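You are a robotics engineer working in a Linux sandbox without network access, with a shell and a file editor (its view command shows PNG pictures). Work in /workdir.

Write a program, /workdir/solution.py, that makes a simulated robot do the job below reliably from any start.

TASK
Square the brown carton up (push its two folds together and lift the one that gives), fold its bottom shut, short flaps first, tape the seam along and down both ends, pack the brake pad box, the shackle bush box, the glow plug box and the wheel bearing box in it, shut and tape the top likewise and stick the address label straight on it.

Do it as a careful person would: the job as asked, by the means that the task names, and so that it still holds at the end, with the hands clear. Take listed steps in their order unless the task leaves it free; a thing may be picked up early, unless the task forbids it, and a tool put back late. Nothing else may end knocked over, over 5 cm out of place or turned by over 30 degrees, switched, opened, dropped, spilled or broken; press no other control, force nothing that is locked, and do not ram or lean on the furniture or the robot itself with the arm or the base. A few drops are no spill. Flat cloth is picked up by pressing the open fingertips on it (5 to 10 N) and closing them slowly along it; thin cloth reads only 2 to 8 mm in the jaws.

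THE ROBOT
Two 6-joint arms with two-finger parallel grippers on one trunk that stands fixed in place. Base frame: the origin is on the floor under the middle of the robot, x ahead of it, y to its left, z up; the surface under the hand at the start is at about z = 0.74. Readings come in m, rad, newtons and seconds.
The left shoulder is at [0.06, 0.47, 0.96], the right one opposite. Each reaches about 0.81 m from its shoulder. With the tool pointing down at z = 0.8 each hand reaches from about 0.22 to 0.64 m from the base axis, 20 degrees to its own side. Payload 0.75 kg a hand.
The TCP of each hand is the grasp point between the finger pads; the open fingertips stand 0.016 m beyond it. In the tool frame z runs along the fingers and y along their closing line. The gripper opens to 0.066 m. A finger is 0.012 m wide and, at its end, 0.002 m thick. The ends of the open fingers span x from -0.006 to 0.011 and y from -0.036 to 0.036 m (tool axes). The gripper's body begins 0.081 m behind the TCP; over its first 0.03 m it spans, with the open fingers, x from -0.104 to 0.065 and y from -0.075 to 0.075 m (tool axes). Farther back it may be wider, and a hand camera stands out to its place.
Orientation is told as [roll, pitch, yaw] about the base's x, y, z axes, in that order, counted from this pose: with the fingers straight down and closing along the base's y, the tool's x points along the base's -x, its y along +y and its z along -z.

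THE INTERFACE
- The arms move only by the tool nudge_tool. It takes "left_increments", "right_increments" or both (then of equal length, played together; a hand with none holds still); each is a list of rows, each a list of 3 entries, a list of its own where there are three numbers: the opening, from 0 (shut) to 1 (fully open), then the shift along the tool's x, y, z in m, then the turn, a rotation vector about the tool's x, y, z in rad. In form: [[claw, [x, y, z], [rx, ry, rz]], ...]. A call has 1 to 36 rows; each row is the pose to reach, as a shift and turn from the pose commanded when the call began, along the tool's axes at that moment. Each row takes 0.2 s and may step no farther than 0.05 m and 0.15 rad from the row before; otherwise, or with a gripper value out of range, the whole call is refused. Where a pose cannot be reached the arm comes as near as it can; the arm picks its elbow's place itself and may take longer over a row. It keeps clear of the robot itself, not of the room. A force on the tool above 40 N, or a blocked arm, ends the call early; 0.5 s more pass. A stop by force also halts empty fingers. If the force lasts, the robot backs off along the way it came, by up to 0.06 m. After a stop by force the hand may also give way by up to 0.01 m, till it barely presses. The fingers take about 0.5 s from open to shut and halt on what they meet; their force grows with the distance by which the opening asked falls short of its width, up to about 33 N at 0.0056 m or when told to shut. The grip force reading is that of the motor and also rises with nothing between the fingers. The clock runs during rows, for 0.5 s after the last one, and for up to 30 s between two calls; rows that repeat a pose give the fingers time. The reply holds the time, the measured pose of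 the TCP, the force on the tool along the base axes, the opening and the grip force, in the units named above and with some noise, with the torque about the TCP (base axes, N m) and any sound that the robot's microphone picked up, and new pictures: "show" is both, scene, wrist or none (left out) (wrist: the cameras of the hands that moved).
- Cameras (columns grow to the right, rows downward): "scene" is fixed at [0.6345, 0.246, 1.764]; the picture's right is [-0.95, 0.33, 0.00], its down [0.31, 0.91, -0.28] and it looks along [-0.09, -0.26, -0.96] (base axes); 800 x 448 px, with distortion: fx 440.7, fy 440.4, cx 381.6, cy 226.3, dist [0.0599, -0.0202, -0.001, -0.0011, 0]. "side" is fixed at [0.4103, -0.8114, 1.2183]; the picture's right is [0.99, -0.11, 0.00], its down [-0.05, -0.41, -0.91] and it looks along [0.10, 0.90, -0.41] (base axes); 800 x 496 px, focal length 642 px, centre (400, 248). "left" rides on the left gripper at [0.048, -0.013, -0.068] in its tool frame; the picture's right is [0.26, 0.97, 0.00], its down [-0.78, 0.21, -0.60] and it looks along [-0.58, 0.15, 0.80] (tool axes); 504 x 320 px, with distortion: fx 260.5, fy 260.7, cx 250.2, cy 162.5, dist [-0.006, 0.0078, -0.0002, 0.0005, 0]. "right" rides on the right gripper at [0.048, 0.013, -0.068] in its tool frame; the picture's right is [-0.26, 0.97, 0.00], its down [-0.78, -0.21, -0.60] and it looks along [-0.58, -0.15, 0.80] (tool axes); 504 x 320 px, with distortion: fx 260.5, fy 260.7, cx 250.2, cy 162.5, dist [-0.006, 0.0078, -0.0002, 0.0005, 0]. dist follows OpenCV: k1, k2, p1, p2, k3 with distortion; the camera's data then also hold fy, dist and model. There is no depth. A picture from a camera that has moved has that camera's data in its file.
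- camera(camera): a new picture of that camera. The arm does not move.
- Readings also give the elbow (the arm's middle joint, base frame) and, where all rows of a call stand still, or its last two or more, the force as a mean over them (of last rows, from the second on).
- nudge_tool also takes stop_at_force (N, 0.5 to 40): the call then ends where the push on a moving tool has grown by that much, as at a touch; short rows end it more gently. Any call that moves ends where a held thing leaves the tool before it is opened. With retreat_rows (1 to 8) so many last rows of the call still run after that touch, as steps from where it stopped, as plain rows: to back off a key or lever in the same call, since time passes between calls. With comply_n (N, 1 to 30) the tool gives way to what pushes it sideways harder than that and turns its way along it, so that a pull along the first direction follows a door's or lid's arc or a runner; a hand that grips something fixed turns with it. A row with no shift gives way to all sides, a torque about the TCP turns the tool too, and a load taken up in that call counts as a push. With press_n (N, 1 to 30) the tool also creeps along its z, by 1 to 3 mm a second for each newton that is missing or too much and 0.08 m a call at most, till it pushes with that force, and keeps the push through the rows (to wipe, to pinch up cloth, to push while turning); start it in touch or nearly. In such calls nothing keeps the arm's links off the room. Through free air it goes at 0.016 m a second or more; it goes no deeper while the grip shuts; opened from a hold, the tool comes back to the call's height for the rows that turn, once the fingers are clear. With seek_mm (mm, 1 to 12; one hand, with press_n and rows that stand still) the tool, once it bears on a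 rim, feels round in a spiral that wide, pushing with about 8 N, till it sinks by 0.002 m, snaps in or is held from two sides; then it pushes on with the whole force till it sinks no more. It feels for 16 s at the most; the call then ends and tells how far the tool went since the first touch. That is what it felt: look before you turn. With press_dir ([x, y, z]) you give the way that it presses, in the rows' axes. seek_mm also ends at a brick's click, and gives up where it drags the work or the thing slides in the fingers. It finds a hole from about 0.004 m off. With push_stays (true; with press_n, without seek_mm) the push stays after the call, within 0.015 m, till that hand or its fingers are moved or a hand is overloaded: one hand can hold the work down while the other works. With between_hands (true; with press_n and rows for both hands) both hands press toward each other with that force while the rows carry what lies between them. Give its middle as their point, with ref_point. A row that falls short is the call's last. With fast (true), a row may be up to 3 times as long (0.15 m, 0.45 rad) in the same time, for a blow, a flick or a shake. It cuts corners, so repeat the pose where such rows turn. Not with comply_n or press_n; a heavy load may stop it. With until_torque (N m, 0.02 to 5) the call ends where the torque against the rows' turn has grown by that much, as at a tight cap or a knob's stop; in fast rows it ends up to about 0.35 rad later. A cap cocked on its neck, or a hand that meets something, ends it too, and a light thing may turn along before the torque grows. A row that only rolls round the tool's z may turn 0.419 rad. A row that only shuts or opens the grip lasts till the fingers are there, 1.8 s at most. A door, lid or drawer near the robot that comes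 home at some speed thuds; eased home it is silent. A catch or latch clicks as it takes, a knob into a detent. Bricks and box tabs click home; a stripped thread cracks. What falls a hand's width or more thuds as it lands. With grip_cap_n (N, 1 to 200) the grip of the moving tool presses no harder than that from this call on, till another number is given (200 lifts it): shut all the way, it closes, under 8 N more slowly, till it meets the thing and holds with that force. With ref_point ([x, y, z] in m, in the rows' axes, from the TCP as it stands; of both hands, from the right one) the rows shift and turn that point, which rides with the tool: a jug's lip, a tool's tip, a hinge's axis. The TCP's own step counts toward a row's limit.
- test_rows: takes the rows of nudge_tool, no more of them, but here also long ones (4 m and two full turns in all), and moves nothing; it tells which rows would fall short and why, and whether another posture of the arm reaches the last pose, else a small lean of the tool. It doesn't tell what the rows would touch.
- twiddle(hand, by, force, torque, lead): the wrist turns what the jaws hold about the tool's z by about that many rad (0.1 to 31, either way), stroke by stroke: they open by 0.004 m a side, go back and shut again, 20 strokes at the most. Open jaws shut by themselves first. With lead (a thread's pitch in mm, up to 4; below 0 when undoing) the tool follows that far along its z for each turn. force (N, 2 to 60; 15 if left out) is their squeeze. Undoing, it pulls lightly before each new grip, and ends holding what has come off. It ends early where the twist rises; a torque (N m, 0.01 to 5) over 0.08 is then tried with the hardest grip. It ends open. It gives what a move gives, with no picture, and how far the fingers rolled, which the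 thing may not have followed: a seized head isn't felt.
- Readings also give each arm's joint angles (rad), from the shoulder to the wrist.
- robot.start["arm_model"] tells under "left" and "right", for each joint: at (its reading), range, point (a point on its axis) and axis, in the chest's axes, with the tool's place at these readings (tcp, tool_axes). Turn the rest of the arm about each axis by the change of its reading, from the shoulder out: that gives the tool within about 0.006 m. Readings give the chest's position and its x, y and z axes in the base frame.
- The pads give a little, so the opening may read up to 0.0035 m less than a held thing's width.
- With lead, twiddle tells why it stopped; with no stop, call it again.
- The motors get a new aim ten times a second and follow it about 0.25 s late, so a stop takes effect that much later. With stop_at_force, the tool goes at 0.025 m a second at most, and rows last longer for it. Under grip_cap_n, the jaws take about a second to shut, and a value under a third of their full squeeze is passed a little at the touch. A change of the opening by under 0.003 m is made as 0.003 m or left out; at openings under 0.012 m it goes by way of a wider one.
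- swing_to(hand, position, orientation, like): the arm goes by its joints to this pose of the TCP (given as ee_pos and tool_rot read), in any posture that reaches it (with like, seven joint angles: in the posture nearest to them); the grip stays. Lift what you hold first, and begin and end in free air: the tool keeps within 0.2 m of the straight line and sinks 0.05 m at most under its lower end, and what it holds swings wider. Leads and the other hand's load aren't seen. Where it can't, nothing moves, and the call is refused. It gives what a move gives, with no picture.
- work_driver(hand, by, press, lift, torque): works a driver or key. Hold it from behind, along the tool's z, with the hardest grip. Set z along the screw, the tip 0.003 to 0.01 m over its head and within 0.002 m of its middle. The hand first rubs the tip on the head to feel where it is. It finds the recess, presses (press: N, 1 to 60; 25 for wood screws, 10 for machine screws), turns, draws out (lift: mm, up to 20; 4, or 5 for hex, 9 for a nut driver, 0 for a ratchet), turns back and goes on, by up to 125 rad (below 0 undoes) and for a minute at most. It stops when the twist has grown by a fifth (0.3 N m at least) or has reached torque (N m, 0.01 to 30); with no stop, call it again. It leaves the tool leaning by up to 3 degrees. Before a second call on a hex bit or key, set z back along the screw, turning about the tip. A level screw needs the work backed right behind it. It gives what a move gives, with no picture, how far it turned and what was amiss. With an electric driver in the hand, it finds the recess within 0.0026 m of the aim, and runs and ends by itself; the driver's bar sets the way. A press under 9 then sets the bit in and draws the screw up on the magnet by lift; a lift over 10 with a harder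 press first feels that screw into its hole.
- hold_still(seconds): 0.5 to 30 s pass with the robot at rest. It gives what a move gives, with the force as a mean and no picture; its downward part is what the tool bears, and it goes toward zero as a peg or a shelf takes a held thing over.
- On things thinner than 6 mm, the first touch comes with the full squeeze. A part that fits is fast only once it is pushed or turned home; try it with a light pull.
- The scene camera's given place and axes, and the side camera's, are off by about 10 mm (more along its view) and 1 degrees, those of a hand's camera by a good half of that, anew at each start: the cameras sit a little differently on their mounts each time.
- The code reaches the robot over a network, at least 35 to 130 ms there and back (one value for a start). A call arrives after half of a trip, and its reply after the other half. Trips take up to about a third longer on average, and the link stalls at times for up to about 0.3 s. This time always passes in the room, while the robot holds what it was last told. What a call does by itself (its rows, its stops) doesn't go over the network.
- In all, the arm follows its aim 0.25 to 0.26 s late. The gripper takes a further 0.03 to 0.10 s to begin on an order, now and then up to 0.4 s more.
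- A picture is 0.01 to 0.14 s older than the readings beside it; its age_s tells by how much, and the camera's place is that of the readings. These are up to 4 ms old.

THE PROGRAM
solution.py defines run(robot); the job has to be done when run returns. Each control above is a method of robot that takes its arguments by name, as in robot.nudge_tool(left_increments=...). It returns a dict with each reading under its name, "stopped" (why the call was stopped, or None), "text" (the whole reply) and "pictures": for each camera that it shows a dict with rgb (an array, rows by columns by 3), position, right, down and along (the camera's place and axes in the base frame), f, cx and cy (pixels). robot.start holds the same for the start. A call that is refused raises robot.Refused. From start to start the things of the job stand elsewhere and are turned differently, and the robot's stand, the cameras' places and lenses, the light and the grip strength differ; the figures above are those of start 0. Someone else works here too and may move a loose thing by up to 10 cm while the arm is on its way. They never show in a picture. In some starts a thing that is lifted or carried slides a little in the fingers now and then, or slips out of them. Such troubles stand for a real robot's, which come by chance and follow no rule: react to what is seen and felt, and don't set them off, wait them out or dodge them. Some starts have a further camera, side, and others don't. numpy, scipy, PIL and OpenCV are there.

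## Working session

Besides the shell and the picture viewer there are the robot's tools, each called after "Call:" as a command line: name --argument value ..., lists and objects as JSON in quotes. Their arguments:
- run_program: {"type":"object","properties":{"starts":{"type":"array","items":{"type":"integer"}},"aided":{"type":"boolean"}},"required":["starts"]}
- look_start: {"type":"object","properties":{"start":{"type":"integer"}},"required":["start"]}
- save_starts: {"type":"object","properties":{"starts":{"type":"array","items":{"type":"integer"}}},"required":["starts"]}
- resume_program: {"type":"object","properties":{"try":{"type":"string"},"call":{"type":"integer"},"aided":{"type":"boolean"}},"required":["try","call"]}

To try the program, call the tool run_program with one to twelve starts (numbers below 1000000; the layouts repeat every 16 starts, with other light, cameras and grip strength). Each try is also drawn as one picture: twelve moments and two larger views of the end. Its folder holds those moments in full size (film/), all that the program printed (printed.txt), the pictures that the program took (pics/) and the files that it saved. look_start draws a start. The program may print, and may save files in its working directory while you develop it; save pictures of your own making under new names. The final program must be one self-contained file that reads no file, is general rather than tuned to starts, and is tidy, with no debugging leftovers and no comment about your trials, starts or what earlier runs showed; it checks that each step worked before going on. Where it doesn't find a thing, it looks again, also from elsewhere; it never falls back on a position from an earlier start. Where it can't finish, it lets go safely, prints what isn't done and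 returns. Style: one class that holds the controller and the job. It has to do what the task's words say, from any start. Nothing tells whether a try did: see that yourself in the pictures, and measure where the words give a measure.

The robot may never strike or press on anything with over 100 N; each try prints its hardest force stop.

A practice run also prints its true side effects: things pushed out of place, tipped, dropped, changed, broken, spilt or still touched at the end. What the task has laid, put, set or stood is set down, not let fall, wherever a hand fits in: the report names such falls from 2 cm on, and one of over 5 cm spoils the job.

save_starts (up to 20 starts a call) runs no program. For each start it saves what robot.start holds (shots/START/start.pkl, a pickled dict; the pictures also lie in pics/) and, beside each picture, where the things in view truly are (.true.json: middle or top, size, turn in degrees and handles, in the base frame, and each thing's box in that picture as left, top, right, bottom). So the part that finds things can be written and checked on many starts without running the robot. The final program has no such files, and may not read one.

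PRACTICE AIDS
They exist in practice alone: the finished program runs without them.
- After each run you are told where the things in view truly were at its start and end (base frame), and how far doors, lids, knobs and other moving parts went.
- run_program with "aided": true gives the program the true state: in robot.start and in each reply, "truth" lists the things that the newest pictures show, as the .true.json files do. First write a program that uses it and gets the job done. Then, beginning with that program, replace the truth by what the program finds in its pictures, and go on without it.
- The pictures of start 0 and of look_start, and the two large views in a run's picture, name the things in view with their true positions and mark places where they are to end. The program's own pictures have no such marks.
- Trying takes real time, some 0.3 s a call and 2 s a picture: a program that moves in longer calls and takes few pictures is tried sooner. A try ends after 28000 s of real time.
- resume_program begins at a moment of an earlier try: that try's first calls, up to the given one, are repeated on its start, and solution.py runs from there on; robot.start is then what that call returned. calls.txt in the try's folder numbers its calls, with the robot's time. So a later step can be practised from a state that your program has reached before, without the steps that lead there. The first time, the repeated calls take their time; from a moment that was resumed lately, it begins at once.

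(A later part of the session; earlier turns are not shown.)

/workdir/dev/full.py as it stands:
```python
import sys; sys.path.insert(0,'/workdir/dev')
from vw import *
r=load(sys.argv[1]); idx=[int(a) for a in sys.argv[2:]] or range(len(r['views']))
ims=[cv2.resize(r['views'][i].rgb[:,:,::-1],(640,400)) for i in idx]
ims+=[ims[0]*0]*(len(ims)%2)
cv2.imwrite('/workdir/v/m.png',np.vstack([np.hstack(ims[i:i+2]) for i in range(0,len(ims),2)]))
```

Call:
run_program --starts '[32,33,34,35,36,37,38,39]' --aided true

```text
start 32: the program ran to its end; ended at 120 s after 70 calls; force stops 0; side effects: none; picture: runs/123_start32/film.png
truly, at the start (base frame, m): brown carton middle [0.443, -0.035, 0.742], turned -93.0 degrees; brake pad box middle [0.378, 0.154, 0.759], turned -174.0 degrees; brown carton inside top [0.398, -0.033, 0.818], turned -93.0 degrees; shackle bush box middle [0.668, 0.313, 0.76], turned -154.0 degrees; glow plug box middle [0.472, 0.165, 0.752], turned -85.0 degrees; wheel bearing box middle [0.551, 0.189, 0.751], turned 22.0 degrees; address label middle [0.443, 0.309, 0.815], turned -83.0 degrees; brown carton front bottom flap middle [0.354, -0.03, 0.742], turned to 0.0 degrees (shut 90.0, open 0.0); brown carton left bottom flap middle [0.36, 0.004, 0.748], turned to 0.0 degrees (shut 90.0, open 0.0); brown carton back bottom flap middle [0.346, -0.18, 0.751], turned to 0.0 degrees (shut 90.0, open 0.0); brown carton right bottom flap middle [0.349, -0.215, 0.744], turned to -0.0 degrees (shut 90.0, open 0.0); brown carton left wall middle [0.445, 0.0, 0.748], turned to 2.0 degrees (shut 90.0, open 0.0); brown carton back wall middle [0.435, -0.185, 0.751], turned to 178.0 degrees (shut 90.0, open 0.0); label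 feeder middle [0.469, 0.312, 0.777], turned -83.0 degrees; brown carton right wall middle [0.433, -0.22, 0.744], turned to 2.0 degrees (shut 90.0, open 0.0); brown carton left top flap middle [0.53, -0.004, 0.748], turned to 0.0 degrees (shut 90.0, open 0.0)
truly, at the end (base frame, m): brake pad box middle [0.378, 0.154, 0.759], turned -174.0 degrees; brown carton inside top [0.398, -0.033, 0.818], turned -93.0 degrees; shackle bush box middle [0.668, 0.313, 0.76], turned -154.0 degrees; glow plug box middle [0.472, 0.165, 0.752], turned -85.0 degrees; wheel bearing box middle [0.551, 0.189, 0.751], turned 22.0 degrees; address label middle [0.443, 0.309, 0.815], turned -83.0 degrees; label feeder middle [0.469, 0.312, 0.777], turned -83.0 degrees; brown carton left top flap middle [0.53, -0.004, 0.748], turned to 0.0 degrees (shut 90.0, open 0.0); brown carton left wall middle [0.445, 0.0, 0.748], turned to 2.0 degrees (shut 90.0, open 0.0); brown carton front top flap middle [0.532, -0.04, 0.742], turned to 0.0 degrees (shut 90.0, open 0.0); brown carton left bottom flap middle [0.36, 0.004, 0.748], turned to 0.0 degrees (shut 90.0, open 0.0); brown carton front bottom flap middle [0.354, -0.03, 0.742], turned to 0.0 degrees (shut 90.0, open 0.0); seventeen millimetre socket middle [0.367, -0.479, 0.76], turned -90.0 degrees; red tape gun middle [0.509, -0.381, 0.769], turned 2.0 degrees; brown carton back top flap middle [0.524, -0.189, 0.751], turned to 0.0 degrees (shut 90.0, open 0.0); leaflet middle [0.83, -0.123, 0.873], turned -79.0 degrees
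truly, parts that move: brown carton front bottom flap turns from 90 (shut) to 0 (open) degrees: 0 at the start, 0 to 0 on the way, 0 at the end; brown carton left bottom flap turns from 90 (shut) to 0 (open) degrees: 0 at the start, 0 to 0 on the way, 0 at the end; brown carton back bottom flap turns from 90 (shut) to 0 (open) degrees: 0 at the start, 0 to 0 on the way, 0 at the end; brown carton right bottom flap turns from 90 (shut) to 0 (open) degrees: -0 at the start, -0 to -0 on the way, -0 at the end; brown carton left wall turns from 90 (shut) to 0 (open) degrees: 2 at the start, 2 to 2 on the way, 2 at the end; brown carton back wall turns from 90 (shut) to 0 (open) degrees: 178 at the start, 178 to 178 on the way, 178 at the end; brown carton right wall turns from 90 (shut) to 0 (open) degrees: 2 at the start, 2 to 2 on the way, 2 at the end; brown carton left top flap turns from 90 (shut) to 0 (open) degrees: 0 at the start, 0 to 0 on the way, 0 at the end

start 33: the program ran to its end; ended at 100 s after 68 calls; force stops 0; side effects: none; picture: runs/123_start33/film.png
truly, at the start (base frame, m): brown carton middle [0.373, -0.148, 0.742], turned -61.0 degrees; brake pad box middle [0.337, 0.139, 0.759], turned -90.0 degrees; brown carton inside top [0.334, -0.169, 0.818], turned -61.0 degrees; shackle bush box middle [0.633, 0.146, 0.76], turned -6.0 degrees; glow plug box middle [0.43, 0.067, 0.752], turned -54.0 degrees; wheel bearing box middle [0.556, 0.057, 0.751], turned 138.0 degrees; address label middle [0.423, 0.222, 0.815], turned -92.0 degrees; brown carton left bottom flap middle [0.281, -0.158, 0.748], turned to 0.0 degrees (shut 90.0, open 0.0); brown carton front bottom flap middle [0.295, -0.191, 0.742], turned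 to 0.0 degrees (shut 90.0, open 0.0); brown carton left wall middle [0.356, -0.117, 0.748], turned to 2.0 degrees (shut 90.0, open 0.0); brown carton back bottom flap middle [0.367, -0.322, 0.751], turned to 0.0 degrees (shut 90.0, open 0.0); brown carton left top flap middle [0.43, -0.076, 0.748], turned to 0.0 degrees (shut 90.0, open 0.0); brown carton back wall middle [0.445, -0.279, 0.751], turned to 178.0 degrees (shut 90.0, open 0.0); brown carton front top flap middle [0.451, -0.105, 0.742], turned to 0.0 degrees (shut 90.0, open 0.0); label feeder middle [0.449, 0.221, 0.777], turned -92.0 degrees; brown carton right bottom flap middle [0.387, -0.351, 0.744], turned to -0.0 degrees (shut 90.0, open 0.0)
truly, at the end (base frame, m): brake pad box middle [0.337, 0.139, 0.759], turned -90.0 degrees; brown carton inside top [0.334, -0.169, 0.818], turned -61.0 degrees; shackle bush box middle [0.633, 0.146, 0.76], turned -6.0 degrees; glow plug box middle [0.43, 0.067, 0.752], turned -54.0 degrees; wheel bearing box middle [0.556, 0.057, 0.751], turned 138.0 degrees; address label middle [0.423, 0.222, 0.815], turned -92.0 degrees; label feeder middle [0.449, 0.221, 0.777], turned -92.0 degrees; brown carton left top flap middle [0.43, -0.076, 0.748], turned to 0.0 degrees (shut 90.0, open 0.0); brown carton front top flap middle [0.451, -0.105, 0.742], turned to 0.0 degrees (shut 90.0, open 0.0); brown carton left wall middle [0.356, -0.117, 0.748], turned to 2.0 degrees (shut 90.0, open 0.0); brown carton back top flap middle [0.523, -0.236, 0.751], turned to 0.0 degrees (shut 90.0, open 0.0); brown carton right top flap middle [0.536, -0.269, 0.744], turned to -0.0 degrees (shut 90.0, open 0.0); red tape gun middle [0.459, -0.481, 0.769], turned 2.0 degrees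; brown carton back bottom flap middle [0.367, -0.322, 0.751], turned to 0.0 degrees (shut 90.0, open 0.0); brown carton right bottom flap middle [0.387, -0.351, 0.744], turned to -0.0 degrees (shut 90.0, open 0.0); brown carton left bottom flap middle [0.281, -0.158, 0.748], turned to 0.0 degrees (shut 90.0, open 0.0)
truly, parts that move: brown carton left bottom flap turns from 90 (shut) to 0 (open) degrees: 0 at the start, 0 to 0 on the way, 0 at the end; brown carton front bottom flap turns from 90 (shut) to 0 (open) degrees: 0 at the start, 0 to 0 on the way, 0 at the end; brown carton left wall turns from 90 (shut) to 0 (open) degrees: 2 at the start, 2 to 2 on the way, 2 at the end; brown carton back bottom flap turns from 90 (shut) to 0 (open) degrees: 0 at the start, 0 to 0 on the way, 0 at the end; brown carton left top flap turns from 90 (shut) to 0 (open) degrees: 0 at the start, 0 to 0 on the way, 0 at the end; brown carton back wall turns from 90 (shut) to 0 (open) degrees: 178 at the start, 178 to 178 on the way, 178 at the end; brown carton front top flap turns from 90 (shut) to 0 (open) degrees: 0 at the start, 0 to 0 on the way, 0 at the end; brown carton right bottom flap turns from 90 (shut) to 0 (open) degrees: -0 at the start, -0 to -0 on the way, -0 at the end

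start 34: the program ran to its end; ended at 116 s after 69 calls; force stops 0; side effects: none; picture: runs/123_start34/film.png
truly, at the start (base frame, m): brown carton middle [0.391, -0.096, 0.742], turned -75.0 degrees; brake pad box middle [0.354, 0.12, 0.759], turned 17.0 degrees; brown carton inside top [0.348, -0.108, 0.818], turned -75.0 degrees; shackle bush box middle [0.574, 0.117, 0.76], turned 49.0 degrees; glow plug box middle [0.703, 0.2, 0.752], turned 140.0 degrees; wheel bearing box middle [0.458, 0.099, 0.751], turned -80.0 degrees; address label middle [0.413, 0.263, 0.815], turned -80.0 degrees; brown carton left bottom flap middle [0.3, -0.084, 0.748], turned to 0.0 degrees (shut 90.0, open 0.0); brown carton front bottom flap middle [0.305, -0.119, 0.742], turned to 0.0 degrees (shut 90.0, open 0.0); label feeder middle [0.439, 0.267, 0.777], turned -80.0 degrees; brown carton left wall middle [0.382, -0.062, 0.748], turned to 2.0 degrees (shut 90.0, open 0.0); brown carton back bottom flap middle [0.345, -0.264, 0.751], turned to 0.0 degrees (shut 90.0, open 0.0); brown carton back wall middle [0.43, -0.24, 0.751], turned to 178.0 degrees (shut 90.0, open 0.0); brown carton right bottom flap middle [0.358, -0.297, 0.744], turned to -0.0 degrees (shut 90.0, open 0.0); brown carton right wall middle [0.44, -0.274, 0.744], turned to 2.0 degrees (shut 90.0, open 0.0); brown carton left top flap middle [0.463, -0.039, 0.748], turned to 0.0 degrees (shut 90.0, open 0.0)
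truly, at the end (base frame, m): brown carton middle [0.391, -0.096, 0.742], turned -75.0 degrees; brake pad box middle [0.354, 0.12, 0.759], turned 17.0 degrees; brown carton inside top [0.348, -0.108, 0.818], turned -75.0 degrees; shackle bush box middle [0.574, 0.117, 0.76], turned 49.0 degrees; glow plug box middle [0.703, 0.2, 0.752], turned 140.0 degrees; wheel bearing box middle [0.458, 0.099, 0.751], turned -80.0 degrees; address label middle [0.413, 0.263, 0.815], turned -80.0 degrees; label feeder middle [0.439, 0.267, 0.777], turned -80.0 degrees; brown carton left top flap middle [0.463, -0.039, 0.748], turned to 0.0 degrees (shut 90.0, open 0.0); brown carton front top flap middle [0.476, -0.072, 0.742], turned to 0.0 degrees (shut 90.0, open 0.0); brown carton left wall middle [0.382, -0.062, 0.748], turned to 2.0 degrees (shut 90.0, open 0.0); brown carton left bottom flap middle [0.3, -0.084, 0.748], turned to 0.0 degrees (shut 90.0, open 0.0); brown carton front bottom flap middle [0.305, -0.119, 0.742], turned to 0.0 degrees (shut 90.0, open 0.0); brown carton back top flap middle [0.516, -0.217, 0.751], turned to 0.0 degrees (shut 90.0, open 0.0); leaflet middle [0.74, -0.137, 0.873], turned -93.0 degrees; red tape gun middle [0.459, -0.431, 0.769], turned 2.0 degrees
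truly, parts that move: brown carton left bottom flap turns from 90 (shut) to 0 (open) degrees: 0 at the start, 0 to 0 on the way, 0 at the end; brown carton front bottom flap turns from 90 (shut) to 0 (open) degrees: 0 at the start, 0 to 0 on the way, 0 at the end; brown carton left wall turns from 90 (shut) to 0 (open) degrees: 2 at the start, 2 to 2 on the way, 2 at the end; brown carton back bottom flap turns from 90 (shut) to 0 (open) degrees: 0 at the start, 0 to 0 on the way, 0 at the end; brown carton back wall turns from 90 (shut) to 0 (open) degrees: 178 at the start, 178 to 178 on the way, 178 at the end; brown carton right bottom flap turns from 90 (shut) to 0 (open) degrees: -0 at the start, -0 to -0 on the way, -0 at the end; brown carton right wall turns from 90 (shut) to 0 (open) degrees: 2 at the start, 2 to 2 on the way, 2 at the end; brown carton left top flap turns from 90 (shut) to 0 (open) degrees: 0 at the start, 0 to 0 on the way, 0 at the end

start 35: the program ran to its end; ended at 104 s after 68 calls; force stops 0; side effects: none; picture: runs/123_start35/film.png
truly, at the start (base frame, m): brown carton middle [0.374, -0.037, 0.742], turned -79.0 degrees; brake pad box middle [0.333, 0.178, 0.759], turned -92.0 degrees; brown carton inside top [0.33, -0.045, 0.818], turned -79.0 degrees; shackle bush box middle [0.56, 0.306, 0.76], turned 6.0 degrees; glow plug box middle [0.422, 0.184, 0.752], turned -77.0 degrees; wheel bearing box middle [0.589, 0.129, 0.751], turned -116.0 degrees; address label middle [0.334, 0.323, 0.815], turned -87.0 degrees; label feeder middle [0.36, 0.324, 0.777], turned -87.0 degrees; brown carton left bottom flap middle [0.284, -0.019, 0.748], turned to 0.0 degrees (shut 90.0, open 0.0); brown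 carton front bottom flap middle [0.287, -0.054, 0.742], turned to 0.0 degrees (shut 90.0, open 0.0); brown carton left wall middle [0.367, -0.002, 0.748], turned to 2.0 degrees (shut 90.0, open 0.0); brown carton back bottom flap middle [0.316, -0.201, 0.751], turned to 0.0 degrees (shut 90.0, open 0.0); brown carton left top flap middle [0.45, 0.015, 0.748], turned to 0.0 degrees (shut 90.0, open 0.0); brown carton back wall middle [0.403, -0.184, 0.751], turned to 178.0 degrees (shut 90.0, open 0.0); brown carton front top flap middle [0.461, -0.019, 0.742], turned to 0.0 degrees (shut 90.0, open 0.0); brown carton right bottom flap middle [0.327, -0.235, 0.744], turned to -0.0 degrees (shut 90.0, open 0.0)
truly, at the end (base frame, m): brown carton middle [0.374, -0.037, 0.742], turned -79.0 degrees; brake pad box middle [0.333, 0.178, 0.759], turned -92.0 degrees; brown carton inside top [0.33, -0.045, 0.818], turned -79.0 degrees; shackle bush box middle [0.56, 0.306, 0.76], turned 6.0 degrees; glow plug box middle [0.422, 0.184, 0.752], turned -77.0 degrees; wheel bearing box middle [0.589, 0.129, 0.751], turned -116.0 degrees; address label middle [0.334, 0.323, 0.815], turned -87.0 degrees; brown carton left top flap middle [0.45, 0.015, 0.748], turned to 0.0 degrees (shut 90.0, open 0.0); brown carton front top flap middle [0.461, -0.019, 0.742], turned to 0.0 degrees (shut 90.0, open 0.0); brown carton left wall middle [0.367, -0.002, 0.748], turned to 2.0 degrees (shut 90.0, open 0.0); label feeder middle [0.36, 0.324, 0.777], turned -87.0 degrees; brown carton back top flap middle [0.49, -0.166, 0.751], turned to 0.0 degrees (shut 90.0, open 0.0); leaflet middle [0.761, -0.17, 0.873], turned -97.0 degrees; brown carton left bottom flap middle [0.284, -0.019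, 0.748], turned to 0.0 degrees (shut 90.0, open 0.0); red tape gun middle [0.459, -0.381, 0.769], turned 2.0 degrees; seventeen millimetre socket middle [0.317, -0.479, 0.76], turned -90.0 degrees
truly, parts that move: brown carton left bottom flap turns from 90 (shut) to 0 (open) degrees: 0 at the start, 0 to 0 on the way, 0 at the end; brown carton front bottom flap turns from 90 (shut) to 0 (open) degrees: 0 at the start, 0 to 0 on the way, 0 at the end; brown carton left wall turns from 90 (shut) to 0 (open) degrees: 2 at the start, 2 to 2 on the way, 2 at the end; brown carton back bottom flap turns from 90 (shut) to 0 (open) degrees: 0 at the start, 0 to 0 on the way, 0 at the end; brown carton left top flap turns from 90 (shut) to 0 (open) degrees: 0 at the start, 0 to 0 on the way, 0 at the end; brown carton back wall turns from 90 (shut) to 0 (open) degrees: 178 at the start, 178 to 178 on the way, 178 at the end; brown carton front top flap turns from 90 (shut) to 0 (open) degrees: 0 at the start, 0 to 0 on the way, 0 at the end; brown carton right bottom flap turns from 90 (shut) to 0 (open) degrees: -0 at the start, -0 to -0 on the way, -0 at the end

start 36: the program ran to its end; ended at 99 s after 64 calls; force stops 0; side effects: none; picture: runs/123_start36/film.png
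truly, at the start (base frame, m): brown carton middle [0.402, -0.183, 0.742], turned -82.0 degrees; brake pad box middle [0.326, 0.013, 0.759], turned -175.0 degrees; brown carton inside top [0.358, -0.189, 0.818], turned -82.0 degrees; shackle bush box middle [0.609, -0.052, 0.76], turned -112.0 degrees; glow plug box middle [0.492, 0.014, 0.752], turned -80.0 degrees; wheel bearing box middle [0.518, 0.124, 0.751], turned -15.0 degrees; address label middle [0.339, 0.163, 0.815], turned -92.0 degrees; label feeder middle [0.365, 0.162, 0.777], turned -92.0 degrees; brown carton back bottom flap middle [0.336, -0.344, 0.751], turned to 0.0 degrees (shut 90.0, open 0.0); brown carton back wall middle [0.423, -0.331, 0.751], turned to 178.0 degrees (shut 90.0, open 0.0); brown carton front bottom flap middle [0.314, -0.196, 0.742], turned to 0.0 degrees (shut 90.0, open 0.0); brown carton right bottom flap middle [0.344, -0.378, 0.744], turned to -0.0 degrees (shut 90.0, open 0.0); brown carton left bottom flap middle [0.313, -0.16, 0.748], turned to 0.0 degrees (shut 90.0, open 0.0); brown carton right wall middle [0.428, -0.366, 0.744], turned to 2.0 degrees (shut 90.0, open 0.0); brown carton left wall middle [0.397, -0.148, 0.748], turned to 2.0 degrees (shut 90.0, open 0.0); brown carton back top flap middle [0.511, -0.319, 0.751], turned to 0.0 degrees (shut 90.0, open 0.0)
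truly, at the end (base frame, m): brake pad box middle [0.326, 0.013, 0.759], turned -175.0 degrees; brown carton inside top [0.358, -0.189, 0.818], turned -82.0 degrees; shackle bush box middle [0.609, -0.052, 0.76], turned -112.0 degrees; glow plug box middle [0.492, 0.014, 0.752], turned -80.0 degrees; wheel bearing box middle [0.518, 0.124, 0.751], turned -15.0 degrees; address label middle [0.339, 0.163, 0.815], turned -92.0 degrees; label feeder middle [0.365, 0.162, 0.777], turned -92.0 degrees; brown carton left top flap middle [0.481, -0.136, 0.748], turned to 0.0 degrees (shut 90.0, open 0.0); brown carton left wall middle [0.397, -0.148, 0.748], turned to 2.0 degrees (shut 90.0, open 0.0); brown carton front top flap middle [0.49, -0.171, 0.742], turned to 0.0 degrees (shut 90.0, open 0.0); brown carton back bottom flap middle [0.336, -0.344, 0.751], turned to 0.0 degrees (shut 90.0, open 0.0); brown carton right bottom flap middle [0.344, -0.378, 0.744], turned to -0.0 degrees (shut 90.0, open 0.0); brown carton back wall middle [0.423, -0.331, 0.751], turned to 178.0 degrees (shut 90.0, open 0.0); brown carton right wall middle [0.428, -0.366, 0.744], turned to 2.0 degrees (shut 90.0, open 0.0); red tape gun middle [0.459, -0.531, 0.769], turned 2.0 degrees; brown carton left bottom flap middle [0.313, -0.16, 0.748], turned to 0.0 degrees (shut 90.0, open 0.0)
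truly, parts that move: brown carton back bottom flap turns from 90 (shut) to 0 (open) degrees: 0 at the start, 0 to 0 on the way, 0 at the end; brown carton back wall turns from 90 (shut) to 0 (open) degrees: 178 at the start, 178 to 178 on the way, 178 at the end; brown carton front bottom flap turns from 90 (shut) to 0 (open) degrees: 0 at the start, 0 to 0 on the way, 0 at the end; brown carton right bottom flap turns from 90 (shut) to 0 (open) degrees: -0 at the start, -0 to -0 on the way, -0 at the end; brown carton left bottom flap turns from 90 (shut) to 0 (open) degrees: 0 at the start, 0 to 0 on the way, 0 at the end; brown carton right wall turns from 90 (shut) to 0 (open) degrees: 2 at the start, 2 to 2 on the way, 2 at the end; brown carton left wall turns from 90 (shut) to 0 (open) degrees: 2 at the start, 2 to 2 on the way, 2 at the end; brown carton back top flap turns from 90 (shut) to 0 (open) degrees: 0 at the start, 0 to 0 on the way, 0 at the end

start 37: the program ran to its end; ended at 114 s after 69 calls; force stops 0; side effects: none; picture: runs/123_start37/film.png
truly, at the start (base frame, m): brown carton middle [0.382, -0.092, 0.742], turned -74.0 degrees; brake pad box middle [0.365, 0.124, 0.759], turned 99.0 degrees; brown carton inside top [0.339, -0.104, 0.818], turned -74.0 degrees; shackle bush box middle [0.538, 0.132, 0.76], turned -28.0 degrees; glow plug box middle [0.633, 0.225, 0.752], turned -169.0 degrees; wheel bearing box middle [0.31, 0.249, 0.751], turned -165.0 degrees; address label middle [0.43, 0.261, 0.815], turned -78.0 degrees; brown carton left bottom flap middle [0.291, -0.081, 0.748], turned to 0.0 degrees (shut 90.0, open 0.0); brown carton front bottom flap middle [0.296, -0.116, 0.742], turned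 to 0.0 degrees (shut 90.0, open 0.0); brown carton left wall middle [0.372, -0.058, 0.748], turned to 2.0 degrees (shut 90.0, open 0.0); brown carton back bottom flap middle [0.337, -0.26, 0.751], turned to 0.0 degrees (shut 90.0, open 0.0); brown carton back wall middle [0.422, -0.236, 0.751], turned to 178.0 degrees (shut 90.0, open 0.0); brown carton left top flap middle [0.454, -0.035, 0.748], turned to 0.0 degrees (shut 90.0, open 0.0); brown carton front top flap middle [0.467, -0.068, 0.742], turned to 0.0 degrees (shut 90.0, open 0.0); brown carton right bottom flap middle [0.35, -0.293, 0.744], turned to -0.0 degrees (shut 90.0, open 0.0); brown carton right wall middle [0.432, -0.27, 0.744], turned to 2.0 degrees (shut 90.0, open 0.0)
truly, at the end (base frame, m): brake pad box middle [0.365, 0.124, 0.759], turned 99.0 degrees; brown carton inside top [0.339, -0.104, 0.818], turned -74.0 degrees; shackle bush box middle [0.538, 0.132, 0.76], turned -28.0 degrees; glow plug box middle [0.633, 0.225, 0.752], turned -169.0 degrees; wheel bearing box middle [0.31, 0.249, 0.751], turned -165.0 degrees; address label middle [0.43, 0.261, 0.815], turned -78.0 degrees; label feeder middle [0.455, 0.266, 0.777], turned -78.0 degrees; brown carton left wall middle [0.372, -0.058, 0.748], turned to 2.0 degrees (shut 90.0, open 0.0); brown carton left top flap middle [0.454, -0.035, 0.748], turned to 0.0 degrees (shut 90.0, open 0.0); brown carton left bottom flap middle [0.291, -0.081, 0.748], turned to 0.0 degrees (shut 90.0, open 0.0); red tape gun middle [0.459, -0.431, 0.769], turned 2.0 degrees; seventeen millimetre socket middle [0.317, -0.529, 0.76], turned -90.0 degrees; brown carton front top flap middle [0.467, -0.068, 0.742], turned to 0.0 degrees (shut 90.0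, open 0.0); brown carton right bottom flap middle [0.35, -0.293, 0.744], turned to -0.0 degrees (shut 90.0, open 0.0); brown carton front bottom flap middle [0.296, -0.116, 0.742], turned to 0.0 degrees (shut 90.0, open 0.0); brown carton back bottom flap middle [0.337, -0.26, 0.751], turned to 0.0 degrees (shut 90.0, open 0.0)
truly, parts that move: brown carton left bottom flap turns from 90 (shut) to 0 (open) degrees: 0 at the start, 0 to 0 on the way, 0 at the end; brown carton front bottom flap turns from 90 (shut) to 0 (open) degrees: 0 at the start, 0 to 0 on the way, 0 at the end; brown carton left wall turns from 90 (shut) to 0 (open) degrees: 2 at the start, 2 to 2 on the way, 2 at the end; brown carton back bottom flap turns from 90 (shut) to 0 (open) degrees: 0 at the start, 0 to 0 on the way, 0 at the end; brown carton back wall turns from 90 (shut) to 0 (open) degrees: 178 at the start, 178 to 178 on the way, 178 at the end; brown carton left top flap turns from 90 (shut) to 0 (open) degrees: 0 at the start, 0 to 0 on the way, 0 at the end; brown carton front top flap turns from 90 (shut) to 0 (open) degrees: 0 at the start, 0 to 0 on the way, 0 at the end; brown carton right bottom flap turns from 90 (shut) to 0 (open) degrees: -0 at the start, -0 to -0 on the way, -0 at the end

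start 38: the program ran to its end; ended at 105 s after 69 calls; force stops 0; side effects: none; picture: runs/123_start38/film.png
truly, at the start (base frame, m): brake pad box middle [0.355, 0.109, 0.759], turned -88.0 degrees; brown carton inside top [0.3, -0.09, 0.818], turned -79.0 degrees; shackle bush box middle [0.519, 0.257, 0.76], turned 124.0 degrees; glow plug box middle [0.548, 0.129, 0.752], turned 42.0 degrees; wheel bearing box middle [0.438, 0.112, 0.751], turned -83.0 degrees; address label middle [0.335, 0.249, 0.815], turned -62.0 degrees; label feeder middle [0.358, 0.262, 0.777], turned -62.0 degrees; brown carton left wall middle [0.337, -0.047, 0.748], turned to 2.0 degrees (shut 90.0, open 0.0); brown carton left bottom flap middle [0.254, -0.063, 0.748], turned to 0.0 degrees (shut 90.0, open 0.0); brown carton front bottom flap middle [0.257, -0.099, 0.742], turned to 0.0 degrees (shut 90.0, open 0.0); brown carton left top flap middle [0.42, -0.031, 0.748], turned to 0.0 degrees (shut 90.0, open 0.0); brown carton back wall middle [0.372, -0.229, 0.751], turned to 178.0 degrees (shut 90.0, open 0.0); brown carton front top flap middle [0.431, -0.064, 0.742], turned to 0.0 degrees (shut 90.0, open 0.0); brown carton back bottom flap middle [0.285, -0.246, 0.751], turned to 0.0 degrees (shut 90.0, open 0.0); brown carton back top flap middle [0.46, -0.212, 0.751], turned to 0.0 degrees (shut 90.0, open 0.0); brown carton right wall middle [0.379, -0.263, 0.744], turned to 2.0 degrees (shut 90.0, open 0.0)
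truly, at the end (base frame, m): brake pad box middle [0.355, 0.109, 0.759], turned -88.0 degrees; brown carton inside top [0.3, -0.09, 0.818], turned -79.0 degrees; shackle bush box middle [0.519, 0.257, 0.76], turned 124.0 degrees; glow plug box middle [0.548, 0.129, 0.752], turned 42.0 degrees; wheel bearing box middle [0.438, 0.112, 0.751], turned -83.0 degrees; address label middle [0.335, 0.249, 0.815], turned -62.0 degrees; label feeder middle [0.358, 0.262, 0.777], turned -62.0 degrees; brown carton left top flap middle [0.42, -0.031, 0.748], turned to 0.0 degrees (shut 90.0, open 0.0); brown carton front top flap middle [0.431, -0.064, 0.742], turned to 0.0 degrees (shut 90.0, open 0.0); brown carton left wall middle [0.337, -0.047, 0.748], turned to 2.0 degrees (shut 90.0, open 0.0); brown carton left bottom flap middle [0.254, -0.063, 0.748], turned to 0.0 degrees (shut 90.0, open 0.0); brown carton front bottom flap middle [0.257, -0.099, 0.742], turned to 0.0 degrees (shut 90.0, open 0.0); brown carton back top flap middle [0.46, -0.212, 0.751], turned to 0.0 degrees (shut 90.0, open 0.0); red tape gun middle [0.409, -0.431, 0.769], turned 2.0 degrees; brown carton back wall middle [0.372, -0.229, 0.751], turned to 178.0 degrees (shut 90.0, open 0.0); brown carton right top flap middle [0.463, -0.247, 0.744], turned to -0.0 degrees (shut 90.0, open 0.0)
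truly, parts that move: brown carton left wall turns from 90 (shut) to 0 (open) degrees: 2 at the start, 2 to 2 on the way, 2 at the end; brown carton left bottom flap turns from 90 (shut) to 0 (open) degrees: 0 at the start, 0 to 0 on the way, 0 at the end; brown carton front bottom flap turns from 90 (shut) to 0 (open) degrees: 0 at the start, 0 to 0 on the way, 0 at the end; brown carton left top flap turns from 90 (shut) to 0 (open) degrees: 0 at the start, 0 to 0 on the way, 0 at the end; brown carton back wall turns from 90 (shut) to 0 (open) degrees: 178 at the start, 178 to 178 on the way, 178 at the end; brown carton front top flap turns from 90 (shut) to 0 (open) degrees: 0 at the start, 0 to 0 on the way, 0 at the end; brown carton back bottom flap turns from 90 (shut) to 0 (open) degrees: 0 at the start, 0 to 0 on the way, 0 at the end; brown carton back top flap turns from 90 (shut) to 0 (open) degrees: 0 at the start, 0 to 0 on the way, 0 at the end

start 39: the program ran to its end; ended at 105 s after 68 calls; force stops 0; side effects: none; picture: runs/123_start39/film.png
truly, at the start (base frame, m): brown carton middle [0.496, -0.006, 0.742], turned -101.0 degrees; brake pad box middle [0.371, 0.172, 0.759], turned -77.0 degrees; brown carton inside top [0.453, 0.002, 0.818], turned -101.0 degrees; shackle bush box middle [0.588, 0.324, 0.76], turned -97.0 degrees; glow plug box middle [0.359, 0.32, 0.752], turned 81.0 degrees; wheel bearing box middle [0.529, 0.172, 0.751], turned -86.0 degrees; address label middle [0.44, 0.314, 0.815], turned -88.0 degrees; brown carton front bottom flap middle [0.409, 0.01, 0.742], turned to 0.0 degrees (shut 90.0, open 0.0); brown carton left bottom flap middle [0.419, 0.044, 0.748], turned to 0.0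 degrees (shut 90.0, open 0.0); brown carton back bottom flap middle [0.381, -0.137, 0.751], turned to 0.0 degrees (shut 90.0, open 0.0); brown carton right bottom flap middle [0.379, -0.172, 0.744], turned to -0.0 degrees (shut 90.0, open 0.0); brown carton left wall middle [0.503, 0.028, 0.748], turned to 2.0 degrees (shut 90.0, open 0.0); brown carton back wall middle [0.469, -0.154, 0.751], turned to 178.0 degrees (shut 90.0, open 0.0); label feeder middle [0.466, 0.315, 0.777], turned -88.0 degrees; brown carton right wall middle [0.462, -0.188, 0.744], turned to 2.0 degrees (shut 90.0, open 0.0); brown carton left top flap middle [0.586, 0.013, 0.748], turned to 0.0 degrees (shut 90.0, open 0.0)
truly, at the end (base frame, m): brown carton middle [0.496, -0.006, 0.742], turned -101.0 degrees; brake pad box middle [0.371, 0.172, 0.759], turned -77.0 degrees; brown carton inside top [0.453, 0.002, 0.818], turned -101.0 degrees; shackle bush box middle [0.588, 0.324, 0.76], turned -97.0 degrees; glow plug box middle [0.359, 0.32, 0.752], turned 81.0 degrees; wheel bearing box middle [0.529, 0.172, 0.751], turned -86.0 degrees; address label middle [0.44, 0.314, 0.815], turned -88.0 degrees; label feeder middle [0.466, 0.315, 0.777], turned -88.0 degrees; brown carton left wall middle [0.503, 0.028, 0.748], turned to 2.0 degrees (shut 90.0, open 0.0); brown carton left top flap middle [0.586, 0.013, 0.748], turned to 0.0 degrees (shut 90.0, open 0.0); brown carton left bottom flap middle [0.419, 0.044, 0.748], turned to 0.0 degrees (shut 90.0, open 0.0); leaflet middle [0.746, 0.028, 0.873], turned -88.0 degrees; brown carton front top flap middle [0.584, -0.023, 0.742], turned to 0.0 degrees (shut 90.0, open 0.0); brown carton front bottom flap middle [0.409, 0.01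, 0.742], turned to 0.0 degrees (shut 90.0, open 0.0); seventeen millimetre socket middle [0.367, -0.479, 0.76], turned -90.0 degrees; brown carton back wall middle [0.469, -0.154, 0.751], turned to 178.0 degrees (shut 90.0, open 0.0)
truly, parts that move: brown carton front bottom flap turns from 90 (shut) to 0 (open) degrees: 0 at the start, 0 to 0 on the way, 0 at the end; brown carton left bottom flap turns from 90 (shut) to 0 (open) degrees: 0 at the start, 0 to 0 on the way, 0 at the end; brown carton back bottom flap turns from 90 (shut) to 0 (open) degrees: 0 at the start, 0 to 0 on the way, 0 at the end; brown carton right bottom flap turns from 90 (shut) to 0 (open) degrees: -0 at the start, -0 to -0 on the way, -0 at the end; brown carton left wall turns from 90 (shut) to 0 (open) degrees: 2 at the start, 2 to 2 on the way, 2 at the end; brown carton back wall turns from 90 (shut) to 0 (open) degrees: 178 at the start, 178 to 178 on the way, 178 at the end; brown carton right wall turns from 90 (shut) to 0 (open) degrees: 2 at the start, 2 to 2 on the way, 2 at the end; brown carton left top flap turns from 90 (shut) to 0 (open) degrees: 0 at the start, 0 to 0 on the way, 0 at the end
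```

```bash
cd /workdir; ls -la --time-style=full-iso runs/123_start3*/film.png | awk '{print $7,$9}'; python3 dev/full.py 123_start34/rec047 0 1 2 3; ls runs/123_start34
```

```text
00:00:00.000000000 runs/123_start32/film.png
00:00:00.000000000 runs/123_start33/film.png
00:00:00.000000000 runs/123_start34/film.png
00:00:00.000000000 runs/123_start35/film.png
00:00:00.000000000 runs/123_start36/film.png
00:00:00.000000000 runs/123_start37/film.png
00:00:00.000000000 runs/123_start38/film.png
00:00:00.000000000 runs/123_start39/film.png
calls.txt
film
film.png
log.txt
pics
printed.txt
rec038_survey.pkl
rec042_flat.pkl
rec048_over.pkl
rec051_label.pkl
rec055_close.pkl
rec059_close.pkl
rec064_close.pkl
rec068_close.pkl
solution.pyTraceback (most recent call last):
  File "/workdir/dev/full.py", line 3, in <module>
    r=load(sys.argv[1]); idx=[int(a) for a in sys.argv[2:]] or range(len(r['views']))
  File "/workdir/dev/vw.py", line 4, in load
    r=pickle.load(open(f if f.endswith('.pkl') else glob.glob(f'/workdir/runs/{f}*')[0],'rb'))
                                                    ~~~~~~~~~~~~~~~~~~~~~~~~~~~~~~~~^^^
IndexError: list index out of range
```

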